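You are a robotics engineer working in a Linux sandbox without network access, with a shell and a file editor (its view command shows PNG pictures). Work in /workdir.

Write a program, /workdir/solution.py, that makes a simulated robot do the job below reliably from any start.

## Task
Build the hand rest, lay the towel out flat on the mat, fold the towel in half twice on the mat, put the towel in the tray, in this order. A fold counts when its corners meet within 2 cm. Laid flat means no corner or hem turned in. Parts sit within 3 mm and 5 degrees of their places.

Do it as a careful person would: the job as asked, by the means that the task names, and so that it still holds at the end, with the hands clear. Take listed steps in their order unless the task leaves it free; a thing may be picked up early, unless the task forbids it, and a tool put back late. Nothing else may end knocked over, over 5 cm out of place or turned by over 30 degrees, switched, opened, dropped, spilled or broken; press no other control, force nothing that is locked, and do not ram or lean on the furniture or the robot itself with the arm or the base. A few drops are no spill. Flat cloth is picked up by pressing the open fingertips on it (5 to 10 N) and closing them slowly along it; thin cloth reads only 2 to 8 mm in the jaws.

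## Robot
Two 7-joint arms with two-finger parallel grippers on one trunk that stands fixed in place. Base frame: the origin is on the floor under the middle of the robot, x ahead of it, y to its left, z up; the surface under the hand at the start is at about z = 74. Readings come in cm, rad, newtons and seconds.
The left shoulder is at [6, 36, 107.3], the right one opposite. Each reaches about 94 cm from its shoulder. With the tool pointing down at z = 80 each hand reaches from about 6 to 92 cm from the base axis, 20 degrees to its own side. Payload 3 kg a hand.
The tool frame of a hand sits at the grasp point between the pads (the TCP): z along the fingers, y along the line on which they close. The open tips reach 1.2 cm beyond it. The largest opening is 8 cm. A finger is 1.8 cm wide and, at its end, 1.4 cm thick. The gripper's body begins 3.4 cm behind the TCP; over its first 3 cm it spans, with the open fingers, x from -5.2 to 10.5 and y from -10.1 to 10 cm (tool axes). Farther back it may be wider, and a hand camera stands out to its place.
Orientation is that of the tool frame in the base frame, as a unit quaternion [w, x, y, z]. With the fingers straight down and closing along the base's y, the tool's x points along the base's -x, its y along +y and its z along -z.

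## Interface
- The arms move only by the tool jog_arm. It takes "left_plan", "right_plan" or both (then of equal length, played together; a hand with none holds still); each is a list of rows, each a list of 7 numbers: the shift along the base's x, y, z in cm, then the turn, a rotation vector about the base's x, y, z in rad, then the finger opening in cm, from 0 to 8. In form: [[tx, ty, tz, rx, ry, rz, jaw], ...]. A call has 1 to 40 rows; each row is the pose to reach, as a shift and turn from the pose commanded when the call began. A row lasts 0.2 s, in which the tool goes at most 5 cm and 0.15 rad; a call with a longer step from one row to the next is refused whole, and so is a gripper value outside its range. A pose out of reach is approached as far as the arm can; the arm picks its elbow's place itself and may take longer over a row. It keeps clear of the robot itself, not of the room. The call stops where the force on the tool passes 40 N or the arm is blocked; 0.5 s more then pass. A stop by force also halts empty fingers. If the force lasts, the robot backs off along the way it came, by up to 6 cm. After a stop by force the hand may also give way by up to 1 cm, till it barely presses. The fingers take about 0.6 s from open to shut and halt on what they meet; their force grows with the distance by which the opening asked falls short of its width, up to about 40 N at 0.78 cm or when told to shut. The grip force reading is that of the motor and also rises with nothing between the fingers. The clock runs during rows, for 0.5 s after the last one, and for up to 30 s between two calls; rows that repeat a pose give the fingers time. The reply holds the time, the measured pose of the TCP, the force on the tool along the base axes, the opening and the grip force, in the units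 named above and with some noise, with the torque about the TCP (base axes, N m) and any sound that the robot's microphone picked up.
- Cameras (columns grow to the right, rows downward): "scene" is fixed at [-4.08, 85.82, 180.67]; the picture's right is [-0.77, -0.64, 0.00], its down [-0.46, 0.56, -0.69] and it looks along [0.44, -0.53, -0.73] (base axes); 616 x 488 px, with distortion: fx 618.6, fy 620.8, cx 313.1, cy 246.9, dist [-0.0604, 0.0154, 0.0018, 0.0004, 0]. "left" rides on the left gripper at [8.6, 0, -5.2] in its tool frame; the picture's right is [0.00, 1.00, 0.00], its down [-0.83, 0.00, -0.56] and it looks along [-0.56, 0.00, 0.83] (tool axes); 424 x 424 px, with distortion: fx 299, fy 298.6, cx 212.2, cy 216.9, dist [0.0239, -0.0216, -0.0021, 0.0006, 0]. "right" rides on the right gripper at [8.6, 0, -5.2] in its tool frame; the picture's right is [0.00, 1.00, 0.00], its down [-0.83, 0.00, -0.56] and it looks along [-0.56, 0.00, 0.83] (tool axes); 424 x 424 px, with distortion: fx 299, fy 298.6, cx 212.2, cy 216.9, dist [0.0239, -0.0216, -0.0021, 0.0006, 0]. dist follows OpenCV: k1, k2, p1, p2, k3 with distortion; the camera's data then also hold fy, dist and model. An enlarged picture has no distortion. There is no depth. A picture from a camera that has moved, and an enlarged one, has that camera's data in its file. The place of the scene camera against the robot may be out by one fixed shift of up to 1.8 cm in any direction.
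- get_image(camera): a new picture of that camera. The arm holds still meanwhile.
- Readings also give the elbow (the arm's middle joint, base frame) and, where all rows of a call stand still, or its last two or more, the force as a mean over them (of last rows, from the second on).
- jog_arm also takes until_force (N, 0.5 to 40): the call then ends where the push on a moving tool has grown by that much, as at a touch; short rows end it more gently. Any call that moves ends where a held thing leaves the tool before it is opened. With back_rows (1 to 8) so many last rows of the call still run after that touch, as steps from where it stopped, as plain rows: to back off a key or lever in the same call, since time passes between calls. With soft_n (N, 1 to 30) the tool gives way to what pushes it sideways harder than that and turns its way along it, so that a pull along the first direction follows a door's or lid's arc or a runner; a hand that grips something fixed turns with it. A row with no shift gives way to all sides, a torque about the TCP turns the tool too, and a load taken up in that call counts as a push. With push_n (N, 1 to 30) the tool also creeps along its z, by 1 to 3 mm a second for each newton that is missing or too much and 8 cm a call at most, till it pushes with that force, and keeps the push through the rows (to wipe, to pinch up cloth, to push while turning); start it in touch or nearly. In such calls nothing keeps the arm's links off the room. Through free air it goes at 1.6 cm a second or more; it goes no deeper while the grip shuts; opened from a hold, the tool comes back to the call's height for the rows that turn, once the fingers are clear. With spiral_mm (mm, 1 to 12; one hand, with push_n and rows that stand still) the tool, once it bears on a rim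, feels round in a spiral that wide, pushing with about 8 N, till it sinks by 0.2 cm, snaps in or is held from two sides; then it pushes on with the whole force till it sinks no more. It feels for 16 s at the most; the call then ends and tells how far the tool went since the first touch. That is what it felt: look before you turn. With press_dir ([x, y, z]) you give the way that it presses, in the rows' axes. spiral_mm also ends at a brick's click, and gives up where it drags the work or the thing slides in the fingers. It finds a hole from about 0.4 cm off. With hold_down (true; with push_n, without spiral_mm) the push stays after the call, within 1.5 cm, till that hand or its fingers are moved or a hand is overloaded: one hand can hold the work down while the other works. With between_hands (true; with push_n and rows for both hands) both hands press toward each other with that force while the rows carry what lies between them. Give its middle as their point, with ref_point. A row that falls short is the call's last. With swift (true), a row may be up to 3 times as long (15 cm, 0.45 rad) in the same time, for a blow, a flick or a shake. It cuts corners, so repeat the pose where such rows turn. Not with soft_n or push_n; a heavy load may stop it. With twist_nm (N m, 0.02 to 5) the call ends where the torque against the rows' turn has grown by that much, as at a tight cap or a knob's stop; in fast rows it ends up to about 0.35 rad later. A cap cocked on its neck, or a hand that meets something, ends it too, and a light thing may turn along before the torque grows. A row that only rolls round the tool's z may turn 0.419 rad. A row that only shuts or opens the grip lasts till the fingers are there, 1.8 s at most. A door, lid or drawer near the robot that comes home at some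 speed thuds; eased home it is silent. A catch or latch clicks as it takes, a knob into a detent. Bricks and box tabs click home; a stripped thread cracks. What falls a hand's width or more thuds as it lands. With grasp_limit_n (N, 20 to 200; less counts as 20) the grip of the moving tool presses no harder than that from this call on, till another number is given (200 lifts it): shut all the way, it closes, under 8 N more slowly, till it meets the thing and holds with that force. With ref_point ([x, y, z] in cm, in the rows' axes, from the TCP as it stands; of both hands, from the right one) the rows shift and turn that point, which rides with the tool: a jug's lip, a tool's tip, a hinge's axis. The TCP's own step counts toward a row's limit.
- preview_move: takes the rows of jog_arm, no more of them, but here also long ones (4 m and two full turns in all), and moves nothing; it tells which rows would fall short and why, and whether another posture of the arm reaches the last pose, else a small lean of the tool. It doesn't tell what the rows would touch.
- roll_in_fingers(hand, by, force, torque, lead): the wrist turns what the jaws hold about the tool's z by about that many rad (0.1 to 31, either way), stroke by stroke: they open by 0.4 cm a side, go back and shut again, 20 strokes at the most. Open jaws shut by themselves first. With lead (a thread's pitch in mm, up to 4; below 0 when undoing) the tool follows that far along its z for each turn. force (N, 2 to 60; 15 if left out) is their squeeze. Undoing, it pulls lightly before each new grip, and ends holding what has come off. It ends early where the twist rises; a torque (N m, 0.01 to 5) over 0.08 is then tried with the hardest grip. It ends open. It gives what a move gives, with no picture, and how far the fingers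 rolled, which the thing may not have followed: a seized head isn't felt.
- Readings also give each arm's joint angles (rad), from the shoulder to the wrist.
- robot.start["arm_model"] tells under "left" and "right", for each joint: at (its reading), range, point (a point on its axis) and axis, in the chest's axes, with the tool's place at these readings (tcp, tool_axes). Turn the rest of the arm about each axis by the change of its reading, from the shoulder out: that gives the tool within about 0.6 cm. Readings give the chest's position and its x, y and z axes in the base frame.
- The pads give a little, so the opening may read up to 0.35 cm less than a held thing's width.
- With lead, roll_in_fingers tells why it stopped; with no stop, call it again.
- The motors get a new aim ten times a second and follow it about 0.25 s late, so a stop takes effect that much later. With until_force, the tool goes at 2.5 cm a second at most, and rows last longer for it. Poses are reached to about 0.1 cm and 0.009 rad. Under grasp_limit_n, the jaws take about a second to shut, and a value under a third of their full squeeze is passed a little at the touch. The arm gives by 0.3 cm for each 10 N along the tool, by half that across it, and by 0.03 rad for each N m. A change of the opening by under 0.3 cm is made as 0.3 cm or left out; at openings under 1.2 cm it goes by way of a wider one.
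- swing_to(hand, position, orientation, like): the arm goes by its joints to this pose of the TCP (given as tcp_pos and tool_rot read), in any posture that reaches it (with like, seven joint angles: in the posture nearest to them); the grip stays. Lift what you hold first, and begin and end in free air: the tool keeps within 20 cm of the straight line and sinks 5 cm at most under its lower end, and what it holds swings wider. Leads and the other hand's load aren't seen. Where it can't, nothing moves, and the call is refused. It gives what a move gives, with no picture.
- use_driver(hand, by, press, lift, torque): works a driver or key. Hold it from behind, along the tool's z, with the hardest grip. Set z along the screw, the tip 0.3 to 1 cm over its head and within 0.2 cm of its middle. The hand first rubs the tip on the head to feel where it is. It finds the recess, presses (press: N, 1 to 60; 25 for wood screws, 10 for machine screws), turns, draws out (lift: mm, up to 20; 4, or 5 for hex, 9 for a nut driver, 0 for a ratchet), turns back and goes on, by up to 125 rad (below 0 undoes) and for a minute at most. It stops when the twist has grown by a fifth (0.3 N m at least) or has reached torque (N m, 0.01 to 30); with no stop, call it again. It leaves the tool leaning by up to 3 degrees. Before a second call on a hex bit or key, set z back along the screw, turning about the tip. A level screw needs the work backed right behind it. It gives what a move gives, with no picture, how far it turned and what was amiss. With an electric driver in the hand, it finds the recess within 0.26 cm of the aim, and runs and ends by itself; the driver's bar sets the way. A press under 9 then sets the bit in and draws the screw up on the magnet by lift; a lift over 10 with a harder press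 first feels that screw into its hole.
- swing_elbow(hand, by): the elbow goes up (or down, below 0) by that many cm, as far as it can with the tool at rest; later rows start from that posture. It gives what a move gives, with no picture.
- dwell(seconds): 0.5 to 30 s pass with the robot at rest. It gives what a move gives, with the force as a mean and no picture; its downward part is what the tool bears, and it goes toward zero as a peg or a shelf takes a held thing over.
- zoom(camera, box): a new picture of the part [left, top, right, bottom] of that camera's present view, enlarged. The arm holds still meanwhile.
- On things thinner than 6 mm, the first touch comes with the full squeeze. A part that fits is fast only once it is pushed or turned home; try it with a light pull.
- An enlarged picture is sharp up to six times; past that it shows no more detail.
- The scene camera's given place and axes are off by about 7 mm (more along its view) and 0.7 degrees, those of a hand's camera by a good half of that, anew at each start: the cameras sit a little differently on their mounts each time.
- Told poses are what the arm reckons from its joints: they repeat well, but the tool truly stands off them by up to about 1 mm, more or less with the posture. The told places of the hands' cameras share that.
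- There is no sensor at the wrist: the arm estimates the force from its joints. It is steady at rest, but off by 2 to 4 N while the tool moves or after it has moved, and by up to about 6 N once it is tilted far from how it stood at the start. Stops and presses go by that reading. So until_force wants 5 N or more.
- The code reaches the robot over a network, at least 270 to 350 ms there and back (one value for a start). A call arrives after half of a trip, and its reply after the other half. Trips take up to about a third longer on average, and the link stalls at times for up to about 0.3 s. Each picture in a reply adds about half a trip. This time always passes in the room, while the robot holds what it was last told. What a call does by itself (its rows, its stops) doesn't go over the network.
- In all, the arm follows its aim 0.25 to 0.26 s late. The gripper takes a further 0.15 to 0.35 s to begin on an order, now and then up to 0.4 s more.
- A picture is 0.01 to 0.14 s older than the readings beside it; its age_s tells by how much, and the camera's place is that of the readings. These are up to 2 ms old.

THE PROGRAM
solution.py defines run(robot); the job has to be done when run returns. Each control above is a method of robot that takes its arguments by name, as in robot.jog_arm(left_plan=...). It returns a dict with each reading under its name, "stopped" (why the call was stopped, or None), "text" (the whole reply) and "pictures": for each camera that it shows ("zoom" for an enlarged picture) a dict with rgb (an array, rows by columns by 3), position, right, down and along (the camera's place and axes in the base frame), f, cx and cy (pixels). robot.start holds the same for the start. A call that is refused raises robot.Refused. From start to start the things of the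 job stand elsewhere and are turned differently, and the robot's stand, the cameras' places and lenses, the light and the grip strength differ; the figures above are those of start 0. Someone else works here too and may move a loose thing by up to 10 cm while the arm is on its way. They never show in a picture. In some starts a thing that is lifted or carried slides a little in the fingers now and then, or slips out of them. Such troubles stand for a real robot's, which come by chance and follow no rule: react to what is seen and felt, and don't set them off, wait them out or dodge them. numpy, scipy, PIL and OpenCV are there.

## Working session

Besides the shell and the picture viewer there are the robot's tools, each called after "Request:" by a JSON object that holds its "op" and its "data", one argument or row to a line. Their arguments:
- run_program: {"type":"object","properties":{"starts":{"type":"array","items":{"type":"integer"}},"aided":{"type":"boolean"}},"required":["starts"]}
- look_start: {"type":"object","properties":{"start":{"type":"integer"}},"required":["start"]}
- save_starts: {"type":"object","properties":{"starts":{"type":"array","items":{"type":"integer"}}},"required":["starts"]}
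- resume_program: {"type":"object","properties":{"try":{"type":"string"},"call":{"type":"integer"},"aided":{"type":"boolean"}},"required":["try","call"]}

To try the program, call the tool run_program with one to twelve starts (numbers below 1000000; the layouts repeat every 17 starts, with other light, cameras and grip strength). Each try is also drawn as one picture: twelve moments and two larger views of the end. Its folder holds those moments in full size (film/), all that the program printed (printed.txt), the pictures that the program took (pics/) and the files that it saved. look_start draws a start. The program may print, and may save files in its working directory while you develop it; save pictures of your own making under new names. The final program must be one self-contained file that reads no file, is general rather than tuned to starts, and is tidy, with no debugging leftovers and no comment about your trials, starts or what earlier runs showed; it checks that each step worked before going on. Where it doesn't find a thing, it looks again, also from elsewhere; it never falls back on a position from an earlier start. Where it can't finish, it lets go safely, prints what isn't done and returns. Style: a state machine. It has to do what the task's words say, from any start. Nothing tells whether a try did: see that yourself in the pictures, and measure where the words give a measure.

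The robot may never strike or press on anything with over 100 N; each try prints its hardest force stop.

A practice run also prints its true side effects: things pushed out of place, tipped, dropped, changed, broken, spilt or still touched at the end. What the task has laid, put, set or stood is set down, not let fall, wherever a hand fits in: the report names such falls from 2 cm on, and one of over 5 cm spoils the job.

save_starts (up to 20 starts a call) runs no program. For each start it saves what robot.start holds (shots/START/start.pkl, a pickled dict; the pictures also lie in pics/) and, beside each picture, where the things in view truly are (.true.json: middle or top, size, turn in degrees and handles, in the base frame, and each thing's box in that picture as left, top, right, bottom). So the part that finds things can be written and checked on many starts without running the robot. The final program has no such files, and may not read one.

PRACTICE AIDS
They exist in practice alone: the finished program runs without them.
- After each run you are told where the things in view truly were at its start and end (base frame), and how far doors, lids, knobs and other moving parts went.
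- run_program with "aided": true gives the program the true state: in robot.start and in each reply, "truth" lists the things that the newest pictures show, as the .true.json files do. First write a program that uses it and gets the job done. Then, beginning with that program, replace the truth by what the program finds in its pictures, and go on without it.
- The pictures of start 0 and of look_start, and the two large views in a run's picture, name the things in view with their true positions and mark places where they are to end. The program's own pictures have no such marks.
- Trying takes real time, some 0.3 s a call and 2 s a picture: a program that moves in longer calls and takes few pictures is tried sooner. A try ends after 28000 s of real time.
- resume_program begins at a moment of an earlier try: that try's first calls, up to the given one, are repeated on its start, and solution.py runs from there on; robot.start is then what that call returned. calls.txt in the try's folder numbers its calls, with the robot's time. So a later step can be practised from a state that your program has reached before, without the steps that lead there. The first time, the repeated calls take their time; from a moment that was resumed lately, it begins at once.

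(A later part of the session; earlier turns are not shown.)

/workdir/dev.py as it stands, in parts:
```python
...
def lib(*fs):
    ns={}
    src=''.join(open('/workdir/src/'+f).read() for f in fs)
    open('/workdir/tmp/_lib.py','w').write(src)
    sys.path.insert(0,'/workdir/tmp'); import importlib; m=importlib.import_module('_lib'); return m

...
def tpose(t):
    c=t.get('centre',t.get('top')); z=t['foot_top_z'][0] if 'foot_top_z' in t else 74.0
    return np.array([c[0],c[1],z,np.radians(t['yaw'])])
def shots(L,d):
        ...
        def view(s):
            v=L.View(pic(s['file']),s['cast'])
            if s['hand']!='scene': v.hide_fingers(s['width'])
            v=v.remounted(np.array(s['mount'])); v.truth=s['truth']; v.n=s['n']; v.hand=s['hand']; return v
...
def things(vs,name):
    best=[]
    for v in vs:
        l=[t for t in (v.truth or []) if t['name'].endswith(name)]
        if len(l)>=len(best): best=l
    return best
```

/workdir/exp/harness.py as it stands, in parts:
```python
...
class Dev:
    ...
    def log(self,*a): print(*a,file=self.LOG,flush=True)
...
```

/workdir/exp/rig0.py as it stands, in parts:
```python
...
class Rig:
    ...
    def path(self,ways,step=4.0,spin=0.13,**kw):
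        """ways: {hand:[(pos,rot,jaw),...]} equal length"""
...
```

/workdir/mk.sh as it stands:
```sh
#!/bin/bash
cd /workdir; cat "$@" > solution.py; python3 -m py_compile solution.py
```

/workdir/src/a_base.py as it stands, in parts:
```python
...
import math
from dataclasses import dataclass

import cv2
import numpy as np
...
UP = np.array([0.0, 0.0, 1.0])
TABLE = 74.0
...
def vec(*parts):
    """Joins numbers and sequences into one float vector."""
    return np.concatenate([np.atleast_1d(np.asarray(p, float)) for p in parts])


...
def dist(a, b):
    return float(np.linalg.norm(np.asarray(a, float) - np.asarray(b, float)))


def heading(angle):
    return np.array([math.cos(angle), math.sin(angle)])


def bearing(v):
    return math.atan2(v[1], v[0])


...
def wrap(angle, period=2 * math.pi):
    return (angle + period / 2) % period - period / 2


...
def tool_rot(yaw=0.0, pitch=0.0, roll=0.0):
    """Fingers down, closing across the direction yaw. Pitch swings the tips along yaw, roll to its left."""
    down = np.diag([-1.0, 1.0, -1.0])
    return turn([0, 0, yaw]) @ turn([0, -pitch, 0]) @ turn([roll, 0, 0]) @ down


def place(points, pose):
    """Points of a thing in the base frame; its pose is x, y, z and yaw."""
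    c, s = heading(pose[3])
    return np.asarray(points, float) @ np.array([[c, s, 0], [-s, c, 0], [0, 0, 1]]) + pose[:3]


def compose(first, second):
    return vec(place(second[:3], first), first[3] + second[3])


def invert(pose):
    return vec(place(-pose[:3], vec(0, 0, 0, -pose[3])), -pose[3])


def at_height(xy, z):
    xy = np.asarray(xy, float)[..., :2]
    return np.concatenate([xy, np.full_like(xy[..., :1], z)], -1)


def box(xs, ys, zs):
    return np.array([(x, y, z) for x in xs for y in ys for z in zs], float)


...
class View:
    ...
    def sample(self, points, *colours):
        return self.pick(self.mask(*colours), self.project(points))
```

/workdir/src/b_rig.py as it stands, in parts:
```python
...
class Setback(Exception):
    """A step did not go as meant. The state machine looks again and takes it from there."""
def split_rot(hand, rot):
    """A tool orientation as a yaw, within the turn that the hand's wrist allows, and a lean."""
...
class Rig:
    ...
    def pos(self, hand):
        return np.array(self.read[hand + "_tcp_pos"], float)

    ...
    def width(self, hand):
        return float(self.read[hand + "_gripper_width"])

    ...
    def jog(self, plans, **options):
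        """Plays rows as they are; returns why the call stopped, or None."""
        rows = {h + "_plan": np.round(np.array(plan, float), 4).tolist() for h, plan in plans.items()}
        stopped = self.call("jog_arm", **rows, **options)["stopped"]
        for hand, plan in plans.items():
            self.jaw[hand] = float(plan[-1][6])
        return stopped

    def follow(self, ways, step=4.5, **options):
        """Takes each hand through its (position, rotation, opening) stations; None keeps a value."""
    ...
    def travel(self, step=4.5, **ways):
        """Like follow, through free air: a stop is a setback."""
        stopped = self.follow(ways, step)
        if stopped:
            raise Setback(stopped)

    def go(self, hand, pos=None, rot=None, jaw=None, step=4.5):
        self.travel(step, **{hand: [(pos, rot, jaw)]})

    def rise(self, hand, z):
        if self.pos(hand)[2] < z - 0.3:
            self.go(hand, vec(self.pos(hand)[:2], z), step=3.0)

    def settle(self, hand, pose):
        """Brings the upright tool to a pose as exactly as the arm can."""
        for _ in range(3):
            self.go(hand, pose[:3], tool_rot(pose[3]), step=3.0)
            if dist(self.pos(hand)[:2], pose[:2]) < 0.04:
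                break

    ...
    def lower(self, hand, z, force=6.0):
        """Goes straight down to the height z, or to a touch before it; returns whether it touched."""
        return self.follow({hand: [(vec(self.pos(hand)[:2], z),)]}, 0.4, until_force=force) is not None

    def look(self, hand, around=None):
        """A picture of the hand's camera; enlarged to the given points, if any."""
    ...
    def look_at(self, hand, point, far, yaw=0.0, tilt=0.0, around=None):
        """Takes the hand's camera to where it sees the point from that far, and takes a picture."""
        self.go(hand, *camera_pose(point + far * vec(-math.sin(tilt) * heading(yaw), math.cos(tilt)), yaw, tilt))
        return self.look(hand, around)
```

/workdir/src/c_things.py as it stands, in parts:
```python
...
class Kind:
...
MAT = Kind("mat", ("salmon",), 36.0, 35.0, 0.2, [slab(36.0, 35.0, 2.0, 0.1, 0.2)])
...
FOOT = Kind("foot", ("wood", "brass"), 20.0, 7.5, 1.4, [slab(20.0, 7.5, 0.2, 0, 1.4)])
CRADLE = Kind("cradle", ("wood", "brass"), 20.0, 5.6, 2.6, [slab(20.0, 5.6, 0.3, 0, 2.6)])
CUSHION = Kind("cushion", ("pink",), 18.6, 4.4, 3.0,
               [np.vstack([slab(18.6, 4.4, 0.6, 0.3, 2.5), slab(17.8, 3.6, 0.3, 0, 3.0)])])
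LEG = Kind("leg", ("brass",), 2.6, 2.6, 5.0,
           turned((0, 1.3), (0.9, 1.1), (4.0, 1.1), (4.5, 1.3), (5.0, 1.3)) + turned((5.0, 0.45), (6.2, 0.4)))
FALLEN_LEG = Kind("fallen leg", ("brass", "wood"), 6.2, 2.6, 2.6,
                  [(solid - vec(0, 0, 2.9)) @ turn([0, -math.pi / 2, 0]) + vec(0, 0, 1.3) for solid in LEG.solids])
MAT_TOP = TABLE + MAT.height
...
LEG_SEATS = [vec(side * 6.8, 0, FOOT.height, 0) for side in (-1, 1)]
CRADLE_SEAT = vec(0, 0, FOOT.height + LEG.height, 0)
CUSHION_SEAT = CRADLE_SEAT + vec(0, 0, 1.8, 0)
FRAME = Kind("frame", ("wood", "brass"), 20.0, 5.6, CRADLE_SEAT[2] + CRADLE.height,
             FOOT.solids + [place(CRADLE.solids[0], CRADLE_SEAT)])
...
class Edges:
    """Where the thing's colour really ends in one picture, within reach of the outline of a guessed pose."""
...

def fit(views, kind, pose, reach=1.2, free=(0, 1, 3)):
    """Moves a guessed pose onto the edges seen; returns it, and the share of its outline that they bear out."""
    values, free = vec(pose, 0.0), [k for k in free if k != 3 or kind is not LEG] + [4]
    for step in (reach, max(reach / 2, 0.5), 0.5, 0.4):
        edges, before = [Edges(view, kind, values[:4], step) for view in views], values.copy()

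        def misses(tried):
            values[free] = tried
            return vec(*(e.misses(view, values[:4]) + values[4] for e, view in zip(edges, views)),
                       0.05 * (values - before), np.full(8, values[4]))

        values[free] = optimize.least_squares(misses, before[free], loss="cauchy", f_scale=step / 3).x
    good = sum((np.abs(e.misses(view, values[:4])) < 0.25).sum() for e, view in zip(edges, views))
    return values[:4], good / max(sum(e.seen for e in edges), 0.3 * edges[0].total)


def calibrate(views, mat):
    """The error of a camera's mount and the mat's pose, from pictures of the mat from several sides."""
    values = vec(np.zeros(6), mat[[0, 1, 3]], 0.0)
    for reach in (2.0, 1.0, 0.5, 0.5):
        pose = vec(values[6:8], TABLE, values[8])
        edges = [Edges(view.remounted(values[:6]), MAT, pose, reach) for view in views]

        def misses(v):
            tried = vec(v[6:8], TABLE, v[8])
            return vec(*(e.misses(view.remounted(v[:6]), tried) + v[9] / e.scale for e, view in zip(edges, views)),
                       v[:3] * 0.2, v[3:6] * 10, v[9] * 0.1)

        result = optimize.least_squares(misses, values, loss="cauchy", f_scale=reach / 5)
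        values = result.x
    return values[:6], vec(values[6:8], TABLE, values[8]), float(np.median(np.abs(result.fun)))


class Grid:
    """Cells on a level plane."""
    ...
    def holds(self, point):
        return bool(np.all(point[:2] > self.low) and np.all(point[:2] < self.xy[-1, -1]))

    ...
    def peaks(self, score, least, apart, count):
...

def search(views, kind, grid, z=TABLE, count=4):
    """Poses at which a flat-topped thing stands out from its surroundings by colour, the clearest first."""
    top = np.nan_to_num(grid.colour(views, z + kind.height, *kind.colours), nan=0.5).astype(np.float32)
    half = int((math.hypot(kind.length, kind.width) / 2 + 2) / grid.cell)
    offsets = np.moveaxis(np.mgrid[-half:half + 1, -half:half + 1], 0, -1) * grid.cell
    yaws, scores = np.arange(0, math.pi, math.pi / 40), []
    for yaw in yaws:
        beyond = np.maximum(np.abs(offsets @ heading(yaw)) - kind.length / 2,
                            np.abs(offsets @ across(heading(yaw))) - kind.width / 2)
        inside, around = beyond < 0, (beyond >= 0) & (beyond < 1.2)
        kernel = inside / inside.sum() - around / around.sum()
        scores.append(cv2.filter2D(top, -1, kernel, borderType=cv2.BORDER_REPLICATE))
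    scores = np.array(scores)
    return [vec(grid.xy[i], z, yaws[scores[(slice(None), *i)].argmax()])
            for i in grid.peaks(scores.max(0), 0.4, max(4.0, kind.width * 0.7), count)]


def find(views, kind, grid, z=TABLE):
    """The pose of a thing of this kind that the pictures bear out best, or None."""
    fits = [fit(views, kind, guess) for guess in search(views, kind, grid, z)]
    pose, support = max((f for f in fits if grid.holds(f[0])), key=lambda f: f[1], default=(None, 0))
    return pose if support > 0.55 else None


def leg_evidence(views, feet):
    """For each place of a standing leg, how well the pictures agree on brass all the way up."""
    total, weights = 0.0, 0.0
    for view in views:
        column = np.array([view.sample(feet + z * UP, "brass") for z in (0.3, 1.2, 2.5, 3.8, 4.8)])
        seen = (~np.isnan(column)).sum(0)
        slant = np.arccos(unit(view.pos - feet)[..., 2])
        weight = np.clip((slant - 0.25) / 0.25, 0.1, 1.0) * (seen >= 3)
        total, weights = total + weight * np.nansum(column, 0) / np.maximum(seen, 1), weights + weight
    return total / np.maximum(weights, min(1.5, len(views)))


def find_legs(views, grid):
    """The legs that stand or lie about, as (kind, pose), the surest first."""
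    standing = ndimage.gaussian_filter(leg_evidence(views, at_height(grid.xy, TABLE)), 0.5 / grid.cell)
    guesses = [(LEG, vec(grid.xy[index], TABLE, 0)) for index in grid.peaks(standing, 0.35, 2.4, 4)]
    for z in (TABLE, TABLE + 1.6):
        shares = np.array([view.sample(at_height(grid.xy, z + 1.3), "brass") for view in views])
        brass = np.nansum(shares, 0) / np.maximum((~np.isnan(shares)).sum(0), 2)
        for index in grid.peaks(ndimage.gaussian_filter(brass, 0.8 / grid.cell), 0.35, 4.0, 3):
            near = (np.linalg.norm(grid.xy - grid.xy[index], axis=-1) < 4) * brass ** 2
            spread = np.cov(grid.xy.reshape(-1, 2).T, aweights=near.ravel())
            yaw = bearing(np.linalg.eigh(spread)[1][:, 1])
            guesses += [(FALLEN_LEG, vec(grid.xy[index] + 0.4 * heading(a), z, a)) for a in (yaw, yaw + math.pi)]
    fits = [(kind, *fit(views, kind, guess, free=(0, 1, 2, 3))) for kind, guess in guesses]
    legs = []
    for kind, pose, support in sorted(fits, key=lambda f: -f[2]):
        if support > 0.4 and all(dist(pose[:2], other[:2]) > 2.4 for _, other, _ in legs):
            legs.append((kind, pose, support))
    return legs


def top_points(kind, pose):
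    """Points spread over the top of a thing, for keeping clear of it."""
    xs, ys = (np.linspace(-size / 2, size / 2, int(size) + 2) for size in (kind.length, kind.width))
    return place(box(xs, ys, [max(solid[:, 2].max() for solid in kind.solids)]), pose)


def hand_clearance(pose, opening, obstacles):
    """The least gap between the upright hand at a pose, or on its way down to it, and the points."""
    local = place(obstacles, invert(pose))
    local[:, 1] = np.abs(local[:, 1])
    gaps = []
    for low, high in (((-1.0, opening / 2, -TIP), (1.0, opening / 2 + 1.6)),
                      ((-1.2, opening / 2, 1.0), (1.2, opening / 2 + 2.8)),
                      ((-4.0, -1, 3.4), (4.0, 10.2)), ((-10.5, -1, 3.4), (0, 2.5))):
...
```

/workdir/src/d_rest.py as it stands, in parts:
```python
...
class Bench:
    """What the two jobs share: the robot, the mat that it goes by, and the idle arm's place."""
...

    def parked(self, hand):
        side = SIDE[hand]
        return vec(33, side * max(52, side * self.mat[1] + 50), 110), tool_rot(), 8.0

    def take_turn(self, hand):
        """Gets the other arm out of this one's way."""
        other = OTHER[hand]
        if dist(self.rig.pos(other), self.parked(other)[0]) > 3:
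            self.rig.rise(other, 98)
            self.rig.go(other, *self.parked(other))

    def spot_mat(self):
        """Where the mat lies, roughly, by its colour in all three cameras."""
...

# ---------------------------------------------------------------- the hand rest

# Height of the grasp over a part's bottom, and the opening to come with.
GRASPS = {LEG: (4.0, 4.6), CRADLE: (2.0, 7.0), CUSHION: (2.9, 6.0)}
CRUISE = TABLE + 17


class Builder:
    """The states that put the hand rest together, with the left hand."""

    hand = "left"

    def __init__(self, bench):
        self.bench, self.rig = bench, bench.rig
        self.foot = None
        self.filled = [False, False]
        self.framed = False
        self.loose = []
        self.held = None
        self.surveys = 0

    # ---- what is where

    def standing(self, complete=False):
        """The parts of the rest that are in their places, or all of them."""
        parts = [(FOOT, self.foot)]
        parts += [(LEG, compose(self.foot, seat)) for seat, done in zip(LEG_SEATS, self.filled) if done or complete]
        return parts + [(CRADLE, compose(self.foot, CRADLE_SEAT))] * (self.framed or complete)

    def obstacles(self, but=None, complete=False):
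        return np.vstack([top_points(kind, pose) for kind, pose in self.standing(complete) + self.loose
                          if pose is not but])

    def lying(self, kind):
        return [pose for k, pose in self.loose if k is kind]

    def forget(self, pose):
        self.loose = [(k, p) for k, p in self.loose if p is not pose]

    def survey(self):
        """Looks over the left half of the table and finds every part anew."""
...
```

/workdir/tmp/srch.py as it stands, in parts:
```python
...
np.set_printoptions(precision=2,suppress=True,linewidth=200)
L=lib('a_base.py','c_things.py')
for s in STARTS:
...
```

View /workdir/tmp/a.png

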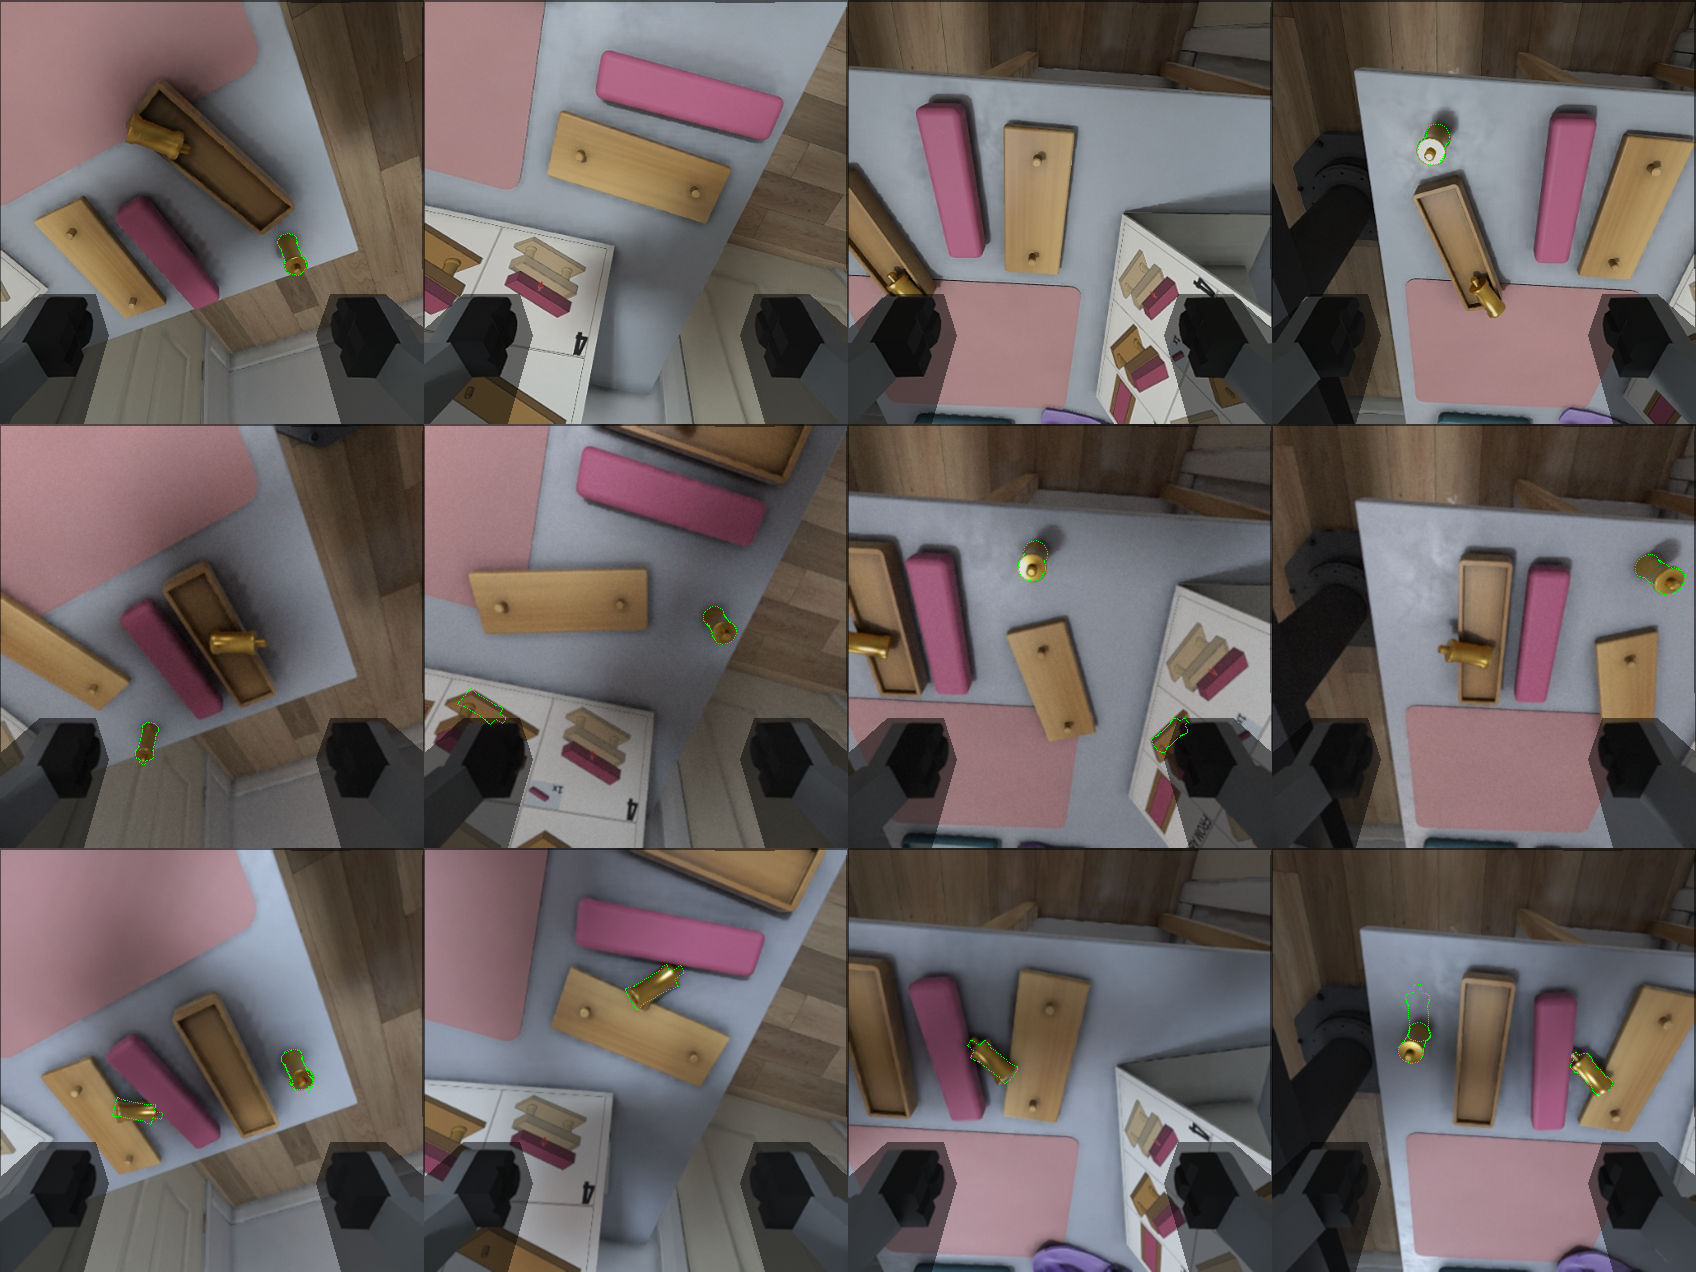

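```bash
cd /workdir
python3 - <<'EOF'
p='src/a_base.py'; s=open(p).read()
a=s.index('def place('); b=s.index('def compose(')
s=s[:a]+'''def place(points, pose):
    """Points of a thing in the base frame. Its pose is x, y, z, yaw and perhaps a slope along its length."""
    (c, s), (level, rise) = heading(pose[3]), heading(pose[4] if len(pose) > 4 else 0.0)
    axes = np.array([[c * level, s * level, rise], [-s, c, 0], [-c * rise, -s * rise, level]])
    return np.asarray(points, float) @ axes + pose[:3]


'''+s[b:]
open(p,'w').write(s)

p='src/c_things.py'; s=open(p).read()
s=s.replace('Kind("fallen leg", ("brass", "wood")','Kind("fallen leg", ("brass",)')
a=s.index('def fit(views'); b=s.index('def calibrate(')
s=s[:a]+'''def fit(views, kind, pose, free=(0, 1, 3), reach=1.2):
    """Moves a guessed pose onto the edges seen; returns it, and the share of its outline that they bear out."""
    values = vec(pose, np.zeros(5 - len(pose)), 0.0)
    free = [k for k in free if k < 3 or kind is not LEG] + [5]
    for step in (reach, max(reach / 2, 0.5), 0.5, 0.4):
        edges, before = [Edges(view, kind, values[:5], step) for view in views], values.copy()

        def misses(tried):
            values[free] = tried
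            return vec(*(e.misses(view, values[:5]) + values[5] for e, view in zip(edges, views)),
                       0.05 * (values - before), np.full(8, values[5]))

        values[free] = optimize.least_squares(misses, before[free], loss="cauchy", f_scale=step / 3).x
    good = sum((np.abs(e.misses(view, values[:5])) < 0.25).sum() for e, view in zip(edges, views))
    return values[:5], good / max(sum(e.seen for e in edges), 0.25 * sum(e.total for e in edges), 1)


'''+s[b:]
a=s.index('def find(views'); b=s.index('def leg_evidence')
s=s[:a]+'''def find(views, kind, grid, levels=(TABLE,), hints=()):
    """The pose of a thing of this kind that the pictures bear out best, or None."""
    guesses = [*hints, *(guess for z in levels for guess in search(views, kind, grid, z))]
    fits = [fit(views, kind, guess, range(5)) for guess in guesses]
    pose, support = max((f for f in fits if grid.holds(f[0])), key=lambda f: f[1], default=(None, 0))
    return pose if support > 0.5 else None


'''+s[b:]
s=s.replace('def search(views, kind, grid, z=TABLE, count=4):','def search(views, kind, grid, z=TABLE):')
s=s.replace('0.4, max(4.0, kind.width * 0.7), count)]','0.4, kind.length / 2, 3)]')
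a=s.index('def find_legs'); b=s.index('def top_points')
s=s[:a]+'''def find_legs(views, grid):
    """The poses of the legs that stand upright, the surest first."""
    fits = []
    for z in (TABLE, TABLE + FOOT.height):
        score = ndimage.gaussian_filter(leg_evidence(views, at_height(grid.xy, z)), 0.5 / grid.cell)
        fits += [fit(views, LEG, vec(grid.xy[i], z, 0), range(3)) for i in grid.peaks(score, 0.35, 2.4, 3)]
    legs = []
    for pose, support in sorted(fits, key=lambda f: -f[1]):
        if support > 0.45 and all(dist(pose[:2], other[:2]) > 2.4 for other in legs):
            legs.append(pose)
    return legs


def find_fallen_leg(views, grid, known):
    """The pose of a leg that lies on its side, apart from the known legs, or None."""
    cells = np.array([at_height(grid.xy, TABLE + z) for z in np.arange(0.7, 5.0, 0.6)])
    shares = np.array([view.sample(cells, "brass") for view in views])
    brass = np.nansum(shares, 0) / np.maximum((~np.isnan(shares)).sum(0), 2)
    for leg in known:
        brass[:, np.linalg.norm(grid.xy - leg[:2], axis=-1) < 2.2] = 0
    score = ndimage.gaussian_filter(brass, (1, 0.7 / grid.cell, 0.7 / grid.cell))
    fits = []
    for index in grid.peaks(score.max(0), 0.35, 5.0, 2):
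        weights = (brass ** 3 * (np.linalg.norm(grid.xy - grid.xy[index], axis=-1) < 4)).ravel()
        middle = np.average(cells.reshape(-1, 3), 0, weights)
        yaw = bearing(np.linalg.eigh(np.cov(cells.reshape(-1, 3)[:, :2].T, aweights=weights))[1][:, 1])
        fits += [fit(views, FALLEN_LEG, vec(middle[:2] + 0.4 * heading(a), middle[2] - 1.3, a), range(5))
                 for a in (yaw, yaw + math.pi)]
    pose, support = max(fits, key=lambda f: f[1], default=(None, 0))
    return pose if support > 0.3 else None


'''+s[b:]
open(p,'w').write(s)

p='src/d_rest.py'; s=open(p).read()
s=s[:s.index('# ---------------------------------------------------------------- the hand rest')]
s+='''# ---------------------------------------------------------------- the hand rest

# The opening to come with, and the heights over a part's bottom at which it can be held, the best first.
GRASPS = {LEG: (4.8, (4.0,)), FALLEN_LEG: (4.2, (1.5, 2.0)), CRADLE: (7.2, (2.0, 3.0)), CUSHION: (6.0, (2.4, 3.2))}
CRUISE = TABLE + 17
SURVEY = ((0, 4, 0.0, 0.3), (-6, 30, 1.1, 0.55), (16, 32, 0.3, 0.45), (14, 30, -1.5, 0.55), (-7, 30, -1.5, 0.55))


def sits_at(kind, pose, seat):
    """Whether both ends of a part are down in its place."""
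    ends = box((-kind.length / 2, kind.length / 2), (0,), (0,))
    seat = vec(seat[:3], pose[3] + wrap(seat[3] - pose[3], math.pi))
    off = place(ends, pose) - place(ends, seat)
    return np.abs(off[:, :2]).max() < 0.45 and np.abs(off[:, 2]).max() < 0.5


class Builder:
    """The states that put the hand rest together, with the left hand."""

    hand = "left"

    def __init__(self, bench):
        self.bench, self.rig = bench, bench.rig
        self.foot = None
        self.parts = []
        self.framed = False
        self.held = None
        self.setbacks = 0

    # ---- what is where

    def obstacles(self, but=None):
        return np.vstack([top_points(kind, pose) for kind, pose in self.parts if pose is not but])

    def survey(self):
        """Finds every part anew, and so sees what the last step did and which comes next."""
        rig, bench = self.rig, self.bench
        bench.take_turn(self.hand)
        rig.rise(self.hand, CRUISE + 5)
        shift = (self.setbacks + 1) % 3 - 1
        views = [rig.look_at(self.hand, bench.on_mat(x + 3 * shift, y - 4 * shift), 38, yaw - 0.2 * shift, tilt)
                 for x, y, yaw, tilt in SURVEY]
        grid = Grid(bench.mat[:2] + (-20, -22), bench.mat[:2] + (34, 46), 0.4)

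        def found(kind, *seats, hints=()):
            pose = find(views, kind, grid, [TABLE] + [TABLE + seat[2] for seat in seats], hints)
            if pose is None:
                raise Setback(f"the {kind.name} is not to be seen")
            self.note("found", kind, pose, "")
            return pose

        cushion = found(CUSHION, CUSHION_SEAT)
        cradle = None if self.framed else found(CRADLE, CRADLE_SEAT)
        top = cushion if self.framed else cradle
        raised = top[2] > TABLE + 5
        foot = found(FRAME if self.framed or raised else FOOT, hints=[vec(top[:2], TABLE, top[3])] * int(raised))
        self.foot = vec(foot[:3], wrap(foot[3] + math.pi / 2, math.pi) - math.pi / 2)
        self.framed = self.framed or sits_at(CRADLE, cradle, compose(self.foot, CRADLE_SEAT))
        self.parts = [(FRAME if self.framed or raised else FOOT, self.foot), (CUSHION, cushion)]
        if self.framed:
            if sits_at(CUSHION, cushion, compose(self.foot, CUSHION_SEAT)):
                return None
            return partial(self.set_cushion if self.staged(cushion) else self.stage, CUSHION, cushion)
        self.parts.append((CRADLE, cradle))
        legs = [] if raised else find_legs(views, grid)[:2]
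        fallen = None if raised or len(legs) == 2 else find_fallen_leg(views, grid, legs)
        self.parts += [(LEG, leg) for leg in legs] + [(FALLEN_LEG, fallen)] * (fallen is not None)
        for k, p in self.parts[3:]: self.note("found", k, p, "")
        return self.choose(cushion, cradle, legs, fallen)

    def staged(self, pose):
        return pose[1] < self.bench.mat[1] + 7 and pose[2] < TABLE + 0.8 and abs(pose[4]) < 0.05

    def choose(self, cushion, cradle, legs, fallen):
        """The long parts go onto the mat first: beside the foot, the hand could not get at them later."""
        waiting = [(kind, pose) for kind, pose in ((CUSHION, cushion), (CRADLE, cradle)) if not self.staged(pose)]
        if waiting and fallen is None:
            return partial(self.stage, *max(waiting, key=lambda part: part[1][2] - 0.2 * part[1][1]))
        seats = [compose(self.foot, seat) for seat in LEG_SEATS]
        loose = [leg for leg in legs if all(dist(leg[:3], seat[:3]) > 0.7 for seat in seats)]
        free = [k for k in (0, 1) if all(dist(leg[:3], seats[k][:3]) > 0.7 for leg in legs)]
        if not free:
            return partial(self.set_cradle, CRADLE, cradle)
        if fallen is not None and (not loose or fallen[2] > TABLE + 0.6 or waiting):
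            return partial(self.raise_leg, FALLEN_LEG, fallen)
        if not loose:
            raise Setback("a leg is not to be seen")
        leg = min(loose, key=lambda pose: dist(pose[:2], self.foot[:2]))
        peg = max(free, key=lambda k: min((dist(seats[k][:2], p[:2]) for p in loose if p is not leg), default=0))
        return partial(self.set_leg, leg, LEG_SEATS[peg])

    def measure(self, kind, pose):
        """Looks at a thing from close by; a setback if it is no longer there."""
        rig, hand = self.rig, self.hand
        rig.rise(hand, CRUISE)
        middle = pose[:3] + UP * min(kind.height, 3.0)
        around = place(box((-kind.length / 2 - 2, kind.length / 2 + 2), (-kind.width / 2 - 2, kind.width / 2 + 2),
                           (0, kind.height + 1)), pose)
        if kind is LEG:
            views, free = [rig.look_at(hand, middle, 22, yaw, 0.7, around) for yaw in (0.5, -1.0)], range(3)
        elif kind is FALLEN_LEG:
            views, free = [rig.look_at(hand, middle, 22, yaw, 0.5, around) for yaw in (0.8, -0.5, -1.8)], range(5)
        else:
            views, free = [rig.look_at(hand, middle, 26, -2.0 if self.staged(vec(pose, 0)) else 0.0, 0.0, around)], (0, 1, 3)
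        guesses = [pose] + [compose(pose, vec(-0.8, 0, 0, math.pi))] * (kind is FALLEN_LEG)
        found, support = max((fit(views, kind, guess, free) for guess in guesses), key=lambda f: f[1])
        self.note("measure", kind, found, support)
        if support < (0.35 if kind is FALLEN_LEG else 0.55):
            raise Setback(f"the {kind.name} is not where it was")
        return found

    # ---- handling

    def grasp_for(self, kind, pose, obstacles):
        """The hand's pose for taking a part, as central and as deep as the things around it allow."""
        opening, heights = GRASPS[kind]
        if kind is LEG:
            ways = [(0.0, yaw) for yaw in np.arange(-1.5, 0.8, 0.25)]
        else:
            shifts = (-0.4, -1.6, 0.8) if kind is FALLEN_LEG else (0, -1.5, 1.5, -3, 3, -5, 5)
            ways = [(shift, wrap(pose[3] + 0.85, math.pi) - 0.85) for shift in shifts]

        def cost(option):
            grasp, price = option
            return price - 5 * min(hand_clearance(grasp, opening, obstacles), 0.6)

        return min(((vec(place(vec(shift, 0, 0), pose) + UP * height, yaw), 0.25 * abs(shift) + 0.3 * abs(yaw) + height)
                    for shift, yaw in ways for height in heights), key=cost)[0]

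    def shut_on(self, kind):
        self.rig.grip(self.hand, 0.0)
        self.note("grip", kind, np.zeros(3), self.rig.width(self.hand))
        if not kind.width - 0.7 < self.rig.width(self.hand) < kind.width + 0.3:
            self.rig.grip(self.hand, GRASPS[kind][0])
            raise Setback(f"the {kind.name} is not between the fingers")

    def take(self, kind, seen):
        """Picks a loose part up."""
        rig, hand = self.rig, self.hand
        pose = self.measure(kind, seen)
        grasp = self.grasp_for(kind, pose, self.obstacles(seen))
        rig.go(hand, vec(grasp[:2], max(CRUISE - 3, grasp[2] + 7)), tool_rot(grasp[3]), GRASPS[kind][0])
        rig.settle(hand, grasp + vec(0, 0, 4.5, 0))
        again, support = fit([rig.look(hand)], kind, pose)
        self.note("again", kind, again, support)
        if support < 0.25 or abs(place(again[:3], invert(grasp))[1]) > 0.6:
            raise Setback(f"the {kind.name} has been moved")
        if rig.follow({hand: [(grasp[:3],)]}, 0.5, until_force=8):
            if kind is not FALLEN_LEG or rig.pos(hand)[2] > grasp[2] + 1.2:
                raise Setback(f"the fingers met something on the way to the {kind.name}")
            rig.go(hand, rig.pos(hand) + 0.3 * UP)
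        self.shut_on(kind)
        grip = compose(invert(rig.pose(hand)), pose)
        self.held = kind, vec(grip[0], 0, grip[2], math.pi * round(grip[3] / math.pi)) * (1 if kind is not LEG else vec(0, 0, 1, 0))
        self.parts = [part for part in self.parts if part[1] is not seen]

    def carry(self, target, above):
        """Takes the held part to so far above a pose, low but clear of what lies on the way. Returns the hand's goal."""
        rig, hand = self.rig, self.hand
        kind, grip = self.held
        start, goal, obstacles = rig.pose(hand), compose(target, invert(grip)), self.obstacles()
        goal[3] = split_rot(hand, tool_rot(goal[3]))[0]
        count = 2 + int(max(dist(start[:2], goal[:2]), 12 * abs(goal[3] - start[3])) / 1.5)
        way = np.linspace(start, goal, count)
        for pose in way:
            local = np.abs(place(obstacles, invert(compose(pose, grip))))
            near = (local[:, 0] < kind.length / 2 + 1.0) & (local[:, 1] < kind.width / 2 + 1.0)
            pose[2] = max(MAT_TOP + 0.4, obstacles[near, 2].max(initial=0) + 0.7) - grip[2]
            while hand_clearance(pose, kind.width, obstacles) < 0.5:
                pose[2] += 0.5
        way[0, 2], way[-1, 2] = max(way[0, 2], start[2] + 0.4), goal[2] + above
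        levels = np.maximum(way[1:, 2], way[:-1, 2])
        stations = [(vec(pose[:2], z), tool_rot(pose[3])) for k, z in enumerate(levels) for pose in way[k:k + 2]]
        rig.travel(2.0, **{hand: [s for k, s in enumerate(stations) if k == 0 or dist(s[0], stations[k - 1][0]) + dist(s[1], stations[k - 1][1]) > 0]})
        if rig.width(hand) < kind.width - 0.8:
            raise Setback(f"the {kind.name} has slipped out")
        return goal

    def release(self):
        self.rig.grip(self.hand, self.held[0].width + 1.4)
        self.held = None
        self.rig.go(self.hand, self.rig.pos(self.hand) + UP * 6, step=2.0)

    def free_spot(self, spots, length, width):
        """Of the given poses, the first around which so much room is free, or else the roomiest."""
        obstacles = self.obstacles()

        def room(spot):
            return min((np.abs(place(obstacles, invert(spot))[:, :2]) - (length / 2, width / 2)).max(1).min(), 4.0)

        return max(spots, key=room)

    def put_aside(self):
        """Sets the held part down where there is room."""
        kind, on_mat = self.held[0], self.bench.on_mat
        if kind in (LEG, FALLEN_LEG):
            spots = [vec(on_mat(x, y), 0) for x in (-8, -13, -2) for y in (26, 20, 32, 14)]
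            spot = self.free_spot(spots, 20, 16)
        else:
            spots = [vec(on_mat(x, y), -math.pi / 2) for y in (-2, -6, 2) for x in (4, -7, 9, -12)]
            spot = self.free_spot(spots[::1 if kind is CUSHION else 1], kind.length, kind.width)
        goal = self.carry(spot, 0.8)
        self.rig.lower(self.hand, goal[2] - 1.5)
        self.release()

    def seat(self, kind, target, depth):
        """Lowers the held part into its place, feeling for it if it stands on a rim."""
        rig, hand = self.rig, self.hand
        goal = self.carry(target, depth + 1.0)
        rig.settle(hand, goal + vec(0, 0, depth + 0.8, 0))
        touched = rig.lower(hand, goal[2] - 0.8, 7.0)
        self.note("touch", None, rig.pose(hand) - goal, touched)
        if touched and rig.pos(hand)[2] > goal[2] + depth * 0.45:
            rig.jog({hand: [np.zeros(7)] * 3}, push_n=10, spiral_mm=4)
            self.note("spiral", None, rig.pose(hand) - goal, rig.read["stopped"])
        if not touched or abs(rig.pos(hand)[2] - goal[2]) > depth * 0.5:
            raise Setback(f"the {kind.name} does not go into its place")

    # ---- the steps

    def stage(self, kind, pose):
        self.take(kind, pose)
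        self.put_aside()
        return self.survey

    def set_leg(self, leg, seat):
        foot = self.measure(FOOT, self.foot)
        self.take(LEG, leg)
        self.seat(LEG, vec(compose(foot, seat)[:3], 0), 1.4)
        self.release()
        return self.survey

    def set_cradle(self, kind, pose):
        """Puts the cradle on the pins, and slides the frame away from the mat, where the hands need room."""
        rig, hand = self.rig, self.hand
        foot = self.measure(FOOT, self.foot)
        self.take(kind, pose)
        self.seat(kind, compose(foot, CRADLE_SEAT + vec(0, 0, 0, self.held[1][3])), 1.2)
        shift = self.bench.mat[1] + 33 - foot[1]
        if shift > 1:
            rig.go(hand, rig.pos(hand) + vec(0, shift, 0.1), step=1.0)
        self.release()
        return self.survey

    def set_cushion(self, kind, pose):
        foot = self.measure(FRAME, self.foot)
        self.take(kind, pose)
        self.seat(kind, compose(foot, CUSHION_SEAT + vec(0, 0, 0, self.held[1][3])), 0.8)
        self.release()
        return self.survey

    def raise_leg(self, kind, seen):
        """Stands a fallen leg up. It first has to lie in the open, with its pin away from the robot."""
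        rig, hand = self.rig, self.hand
        room = np.abs(place(self.obstacles(seen), invert(seen[:4]))[:, :2] - (2, 0)) - (10, 11)
        if abs(wrap(seen[3])) > 0.5 or seen[2] > TABLE + 0.6 or room.max(1).min() < 0:
            return self.stage(kind, seen)
        pose = self.measure(kind, seen)
        if abs(wrap(pose[3])) > 0.6:
            return self.stage(kind, seen)
        lean, up = 0.87, 3.3
        lying, upright = tool_rot(pose[3], -lean), tool_rot(pose[3], math.pi / 2 - lean)
        grasp = place(vec(up - 2.9, 0, 1.6), pose[:4])
        rig.travel(3.0, **{hand: [(grasp + 10 * UP, lying, 4.8), (grasp + 2 * UP,)]})
        if rig.follow({hand: [(grasp,)]}, 0.4, until_force=8):
            rig.go(hand, rig.pos(hand) + 0.3 * UP)
        self.shut_on(kind)
        rig.travel(2.0, **{hand: [(grasp + 3.5 * UP,), (grasp + 4.5 * UP, upright)]})
        touched = rig.lower(hand, pose[2] + up - 0.8)
        self.note("stand", None, rig.pos(hand), touched)
        rig.travel(**{hand: [(None, None, 3.0), (None, None, 3.4), (None, None, 5.5), (None,), (None,)]})
        rig.go(hand, rig.pos(hand) - 8 * upright[:, 2], step=2.0)
        return self.survey

    def recover(self):
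        rig, hand = self.rig, self.hand
        self.setbacks += 1
        if self.held and rig.width(hand) > self.held[0].width - 0.8:
            rig.go(hand, rig.pos(hand) + UP * 2, step=1.0)
            self.put_aside()
        self.held = None
        rig.rise(hand, CRUISE)
        rig.go(hand, jaw=8.0)
        return self.survey

    def note(self, *a):
        pass


'''
s=s.replace("spots[::1 if kind is CUSHION else 1]","spots")
open(p,'w').write(s)
p='src/a_base.py'; s=open(p).read()
s=s.replace("from dataclasses import dataclass\n","from dataclasses import dataclass\nfrom functools import partial\n")
open(p,'w').write(s)
EOF
cat > exp/t_rest.py <<'EOF'
def run(robot):
    bench=Bench(robot); rig=bench.rig; D=Dev(rig); b=Builder(bench); b.note=D.note
    bench.spot_mat(); bench.calibrate('left'); D.log('mat',bench.mat,rig.mount['left'])
    state=b.survey; steps=0
    while state and b.setbacks<5 and steps<36:
        steps+=1; D.state=getattr(state,'func',state).__name__
        D.log(D.state,D.n,rig.read['time_s'])
        try:
            state=state()
            if DROP and D.state=='survey' and state and state.func==b.set_leg and not hasattr(b,'dropped'):
                b.dropped=1; b.take(LEG,state.args[0])
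                rng=np.random.default_rng(int(abs(rig.pos('left')[0])*100))
                where=[b.foot[:2],bench.on_mat(-5,24)[:2]][rng.integers(2)]
                rig.travel(left=[(vec(rig.pos('left')[:2],86),),(vec(where,86),tool_rot(rng.uniform(-2,.5),0.5)),(vec(where,81.5),)])
                rig.grip('left',8); rig.rise('left',96); b.held=None; state=b.survey
        except Setback as e:
            D.log('SETBACK',D.n,e); print('SETBACK',D.n,e); state=b.recover
    print('end',state,rig.read['time_s'],round(time.time()-D.t0))
EOF
echo "DROP=True" > tmp/flag.py; ./mk.sh src/a_base.py src/c_things.py src/b_rig.py src/d_rest.py exp/harness.py tmp/flag.py exp/t_rest.py
cat > tmp/legs2.py <<'EOF'
import sys,time; sys.path.insert(0,'/workdir')
from dev import *
np.set_printoptions(precision=1,suppress=True,linewidth=200)
L=lib('a_base.py','c_things.py')
for s in (0,2,5,10,11,13,14):
    S=shots(L,f'020_start{s}')
    for st in ('s1','s2'):
        vs=[x.view() for x in S if x['state']==st][:5]
        if not vs: continue
        m=tpose(things(vs,'mat')[0]); g=L.Grid(m[:2]+(-20,-20),m[:2]+(34,46),0.4); t0=time.time()
        legs=L.find_legs(vs,g); o=f'{s} {st}'; f=L.find_fallen_leg(vs,g,legs)
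        for k,p in [(L.LEG,l) for l in legs]+[(L.FALLEN_LEG,f)]*(f is not None):
            c=L.place([0,0,3.1] if k is L.LEG else [.2,0,1.3],p)
            t=min(things(vs,'leg'),key=lambda t:L.dist(t['centre'],c))
            o+=f" | {k.name[0]} {c-t['centre']} tilt{t['tilt']} {90-np.degrees(p[4]):.0f}"
        for k in (L.FOOT,L.CRADLE,L.CUSHION):
            p=L.find(vs,k,g,(74,80.4)); o+=' '+k.name+(f" {p[:3]-tpose(things(vs,k.name)[0])[:3]} {p[4]*10:.1f}" if p is not None else ' None')
        print(o,round(time.time()-t0,1))
EOF
python3 tmp/legs2.py
```

```text
0 s1 | l [-0.1 -0.1  0. ] tilt0 90 | l [-0.2  0.   0.1] tilt0 90 foot [-0.   0.1  0.1] 0.1 cradle [-0.1  0.1  0.1] -0.0 cushion [-0.1  0.1  0.2] 0.0 3.1
0 s2 | l [-0.2  0.1  0. ] tilt0 90 | f [-0.1  0.  -0. ] tilt90 89 foot [-0.1  0.1  0.1] 0.1 cradle [-0.1  0.1  0.1] -0.0 cushion [-0.1  0.1  0.1] -0.0 3.0
2 s1 | l [ 0.1 -0.  -0.1] tilt0 90 | l [ 0.1 -0.1  0. ] tilt0 90 | f [ 41.1 -13.2   0.4] tilt0 91 foot [ 0.1 -0.1  0.1] 0.0 cradle [0.1 0.  0.3] 0.3 cushion [ 0.  -0.1  0.1] 0.0 4.3
2 s2 | l [ 0.1 -0.1  0. ] tilt0 90 | f [ 0.   0.  -0.1] tilt93 91 foot [ 0.  -0.1  0.1] 0.0 cradle [ 0.  -0.   0.2] 0.2 cushion [ 0.  -0.1  0.1] 0.0 3.8
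5 s1 | l [0.1 0.  0.1] tilt0 90 | l [0.1 0.1 0. ] tilt0 90 | f [ 38.7 -32.7   0. ] tilt0 49 foot [0.1 0.1 0.2] -0.0 cradle [0.2 0.1 0.3] -0.1 cushion [0.1 0.1 0.2] -0.0 2.7
5 s2 | l [ 0.1  0.1 -0. ] tilt0 90 | f [ 0.1 -0.  -0. ] tilt100 101 foot [0.1 0.1 0.2] -0.0 cradle [0.1 0.1 0.3] -0.1 cushion [0.1 0.1 0.2] -0.0 4.2
10 s1 | l [-0.  -0.1  0. ] tilt0 90 | l [-0.  -0.1 -0. ] tilt0 90 | f [ 0.3  3.8 -2.5] tilt0 134 foot [ 0.  -0.   0.1] 0.1 cradle [ 0.1 -0.1  0.1] -0.1 cushion [ 0.  -0.1  0.2] -0.0 3.9
10 s2 | l [ 0.  -0.1 -0. ] tilt0 90 | f [ 0.1 -0.1 -0. ] tilt90 89 foot [ 0.1 -0.1  0.1] 0.1 cradle [ 0.1 -0.2  0.1] -0.1 cushion [ 0.1 -0.1  0.2] -0.0 2.9
11 s1 | l [ 0.1 -0.1  0. ] tilt0 90 | l [ 0.1 -0.   0. ] tilt0 90 foot [ 0.1 -0.1  0.2] 0.0 cradle [0.1 0.1 0. ] 0.1 cushion [0.1 0.  0.1] 0.0 3.0
11 s2 | l [ 0.  0. -0.] tilt0 90 | f [ 0.3 -0.  -0.1] tilt75 73 foot [ 0.  -0.   0.2] 0.1 cradle [0.1 0.1 0. ] 0.1 cushion [0.1 0.1 0.1] 0.1 2.9
13 s1 | l [-0.1 -0.   0. ] tilt0 90 | l [-0. -0.  0.] tilt0 90 | f [-0.2  3.3 -2.1] tilt0 136 foot [-0.  -0.   0.2] -0.1 cradle [0.  0.1 0.1] -0.0 cushion [-0.   0.1  0.2] -0.0 2.4
13 s2 | l [ 0.  -0.   0.1] tilt0 90 | f [ 0. -0.  0.] tilt90 88 foot [ 0.  -0.   0.3] -0.1 cradle [0.  0.1 0.2] -0.0 cushion [-0.   0.1  0.2] -0.0 2.7
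14 s1 | l [-0.2  0.   0.1] tilt0 90 | l [-0.1 -0.   0.1] tilt0 90 foot [-0.1  0.   0.1] 0.0 cradle [-0.1  0.1  0.1] -0.1 cushion [-0.1  0.   0.2] -0.0 3.4
14 s2 | l [-0.1 -0.1  0. ] tilt0 90 | f [-0.1 -0.  -0. ] tilt109 107 foot [-0.1 -0.   0.1] -0.1 cradle [-0.1 -0.   0.1] -0.1 cushion [-0.2 -0.1  0.1] -0.0 2.6
```

```bash
cd /workdir; python3 - <<'EOF'
p='src/d_rest.py'; s=open(p).read()
s=s.replace('''            self.note("found", kind, pose, "")
            return pose
''','''            self.note("found", kind, pose, "")
            return bench.resting(pose)
''')
s=s.replace('''    def parked(self, hand):''','''    def resting(self, pose):
        """The pose as it is, or set exactly on the table or the mat if it is about that low and level."""
        if pose[2] > TABLE + 0.7 or abs(pose[4]) > 0.06:
            return pose
        on_mat = np.abs(place(pose[:3], invert(self.mat))[:2]).max() < MAT.width / 2
        return vec(pose[:2], MAT_TOP if on_mat else TABLE, pose[3], 0)

    def parked(self, hand):''')
s=s.replace('''self.foot = vec(foot[:3], wrap(foot[3] + math.pi / 2, math.pi) - math.pi / 2)''','''self.foot = vec(foot[:2], TABLE, wrap(foot[3] + math.pi / 2, math.pi) - math.pi / 2)''')
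s=s.replace('''            raise Setback(f"the {kind.name} is not where it was")
        return found
''','''            raise Setback(f"the {kind.name} is not where it was")
        return self.bench.resting(found)
''')
open(p,'w').write(s)
EOF
./mk.sh src/a_base.py src/c_things.py src/b_rig.py src/d_rest.py exp/harness.py tmp/flag.py exp/t_rest.py
```

```text
(no output)
```

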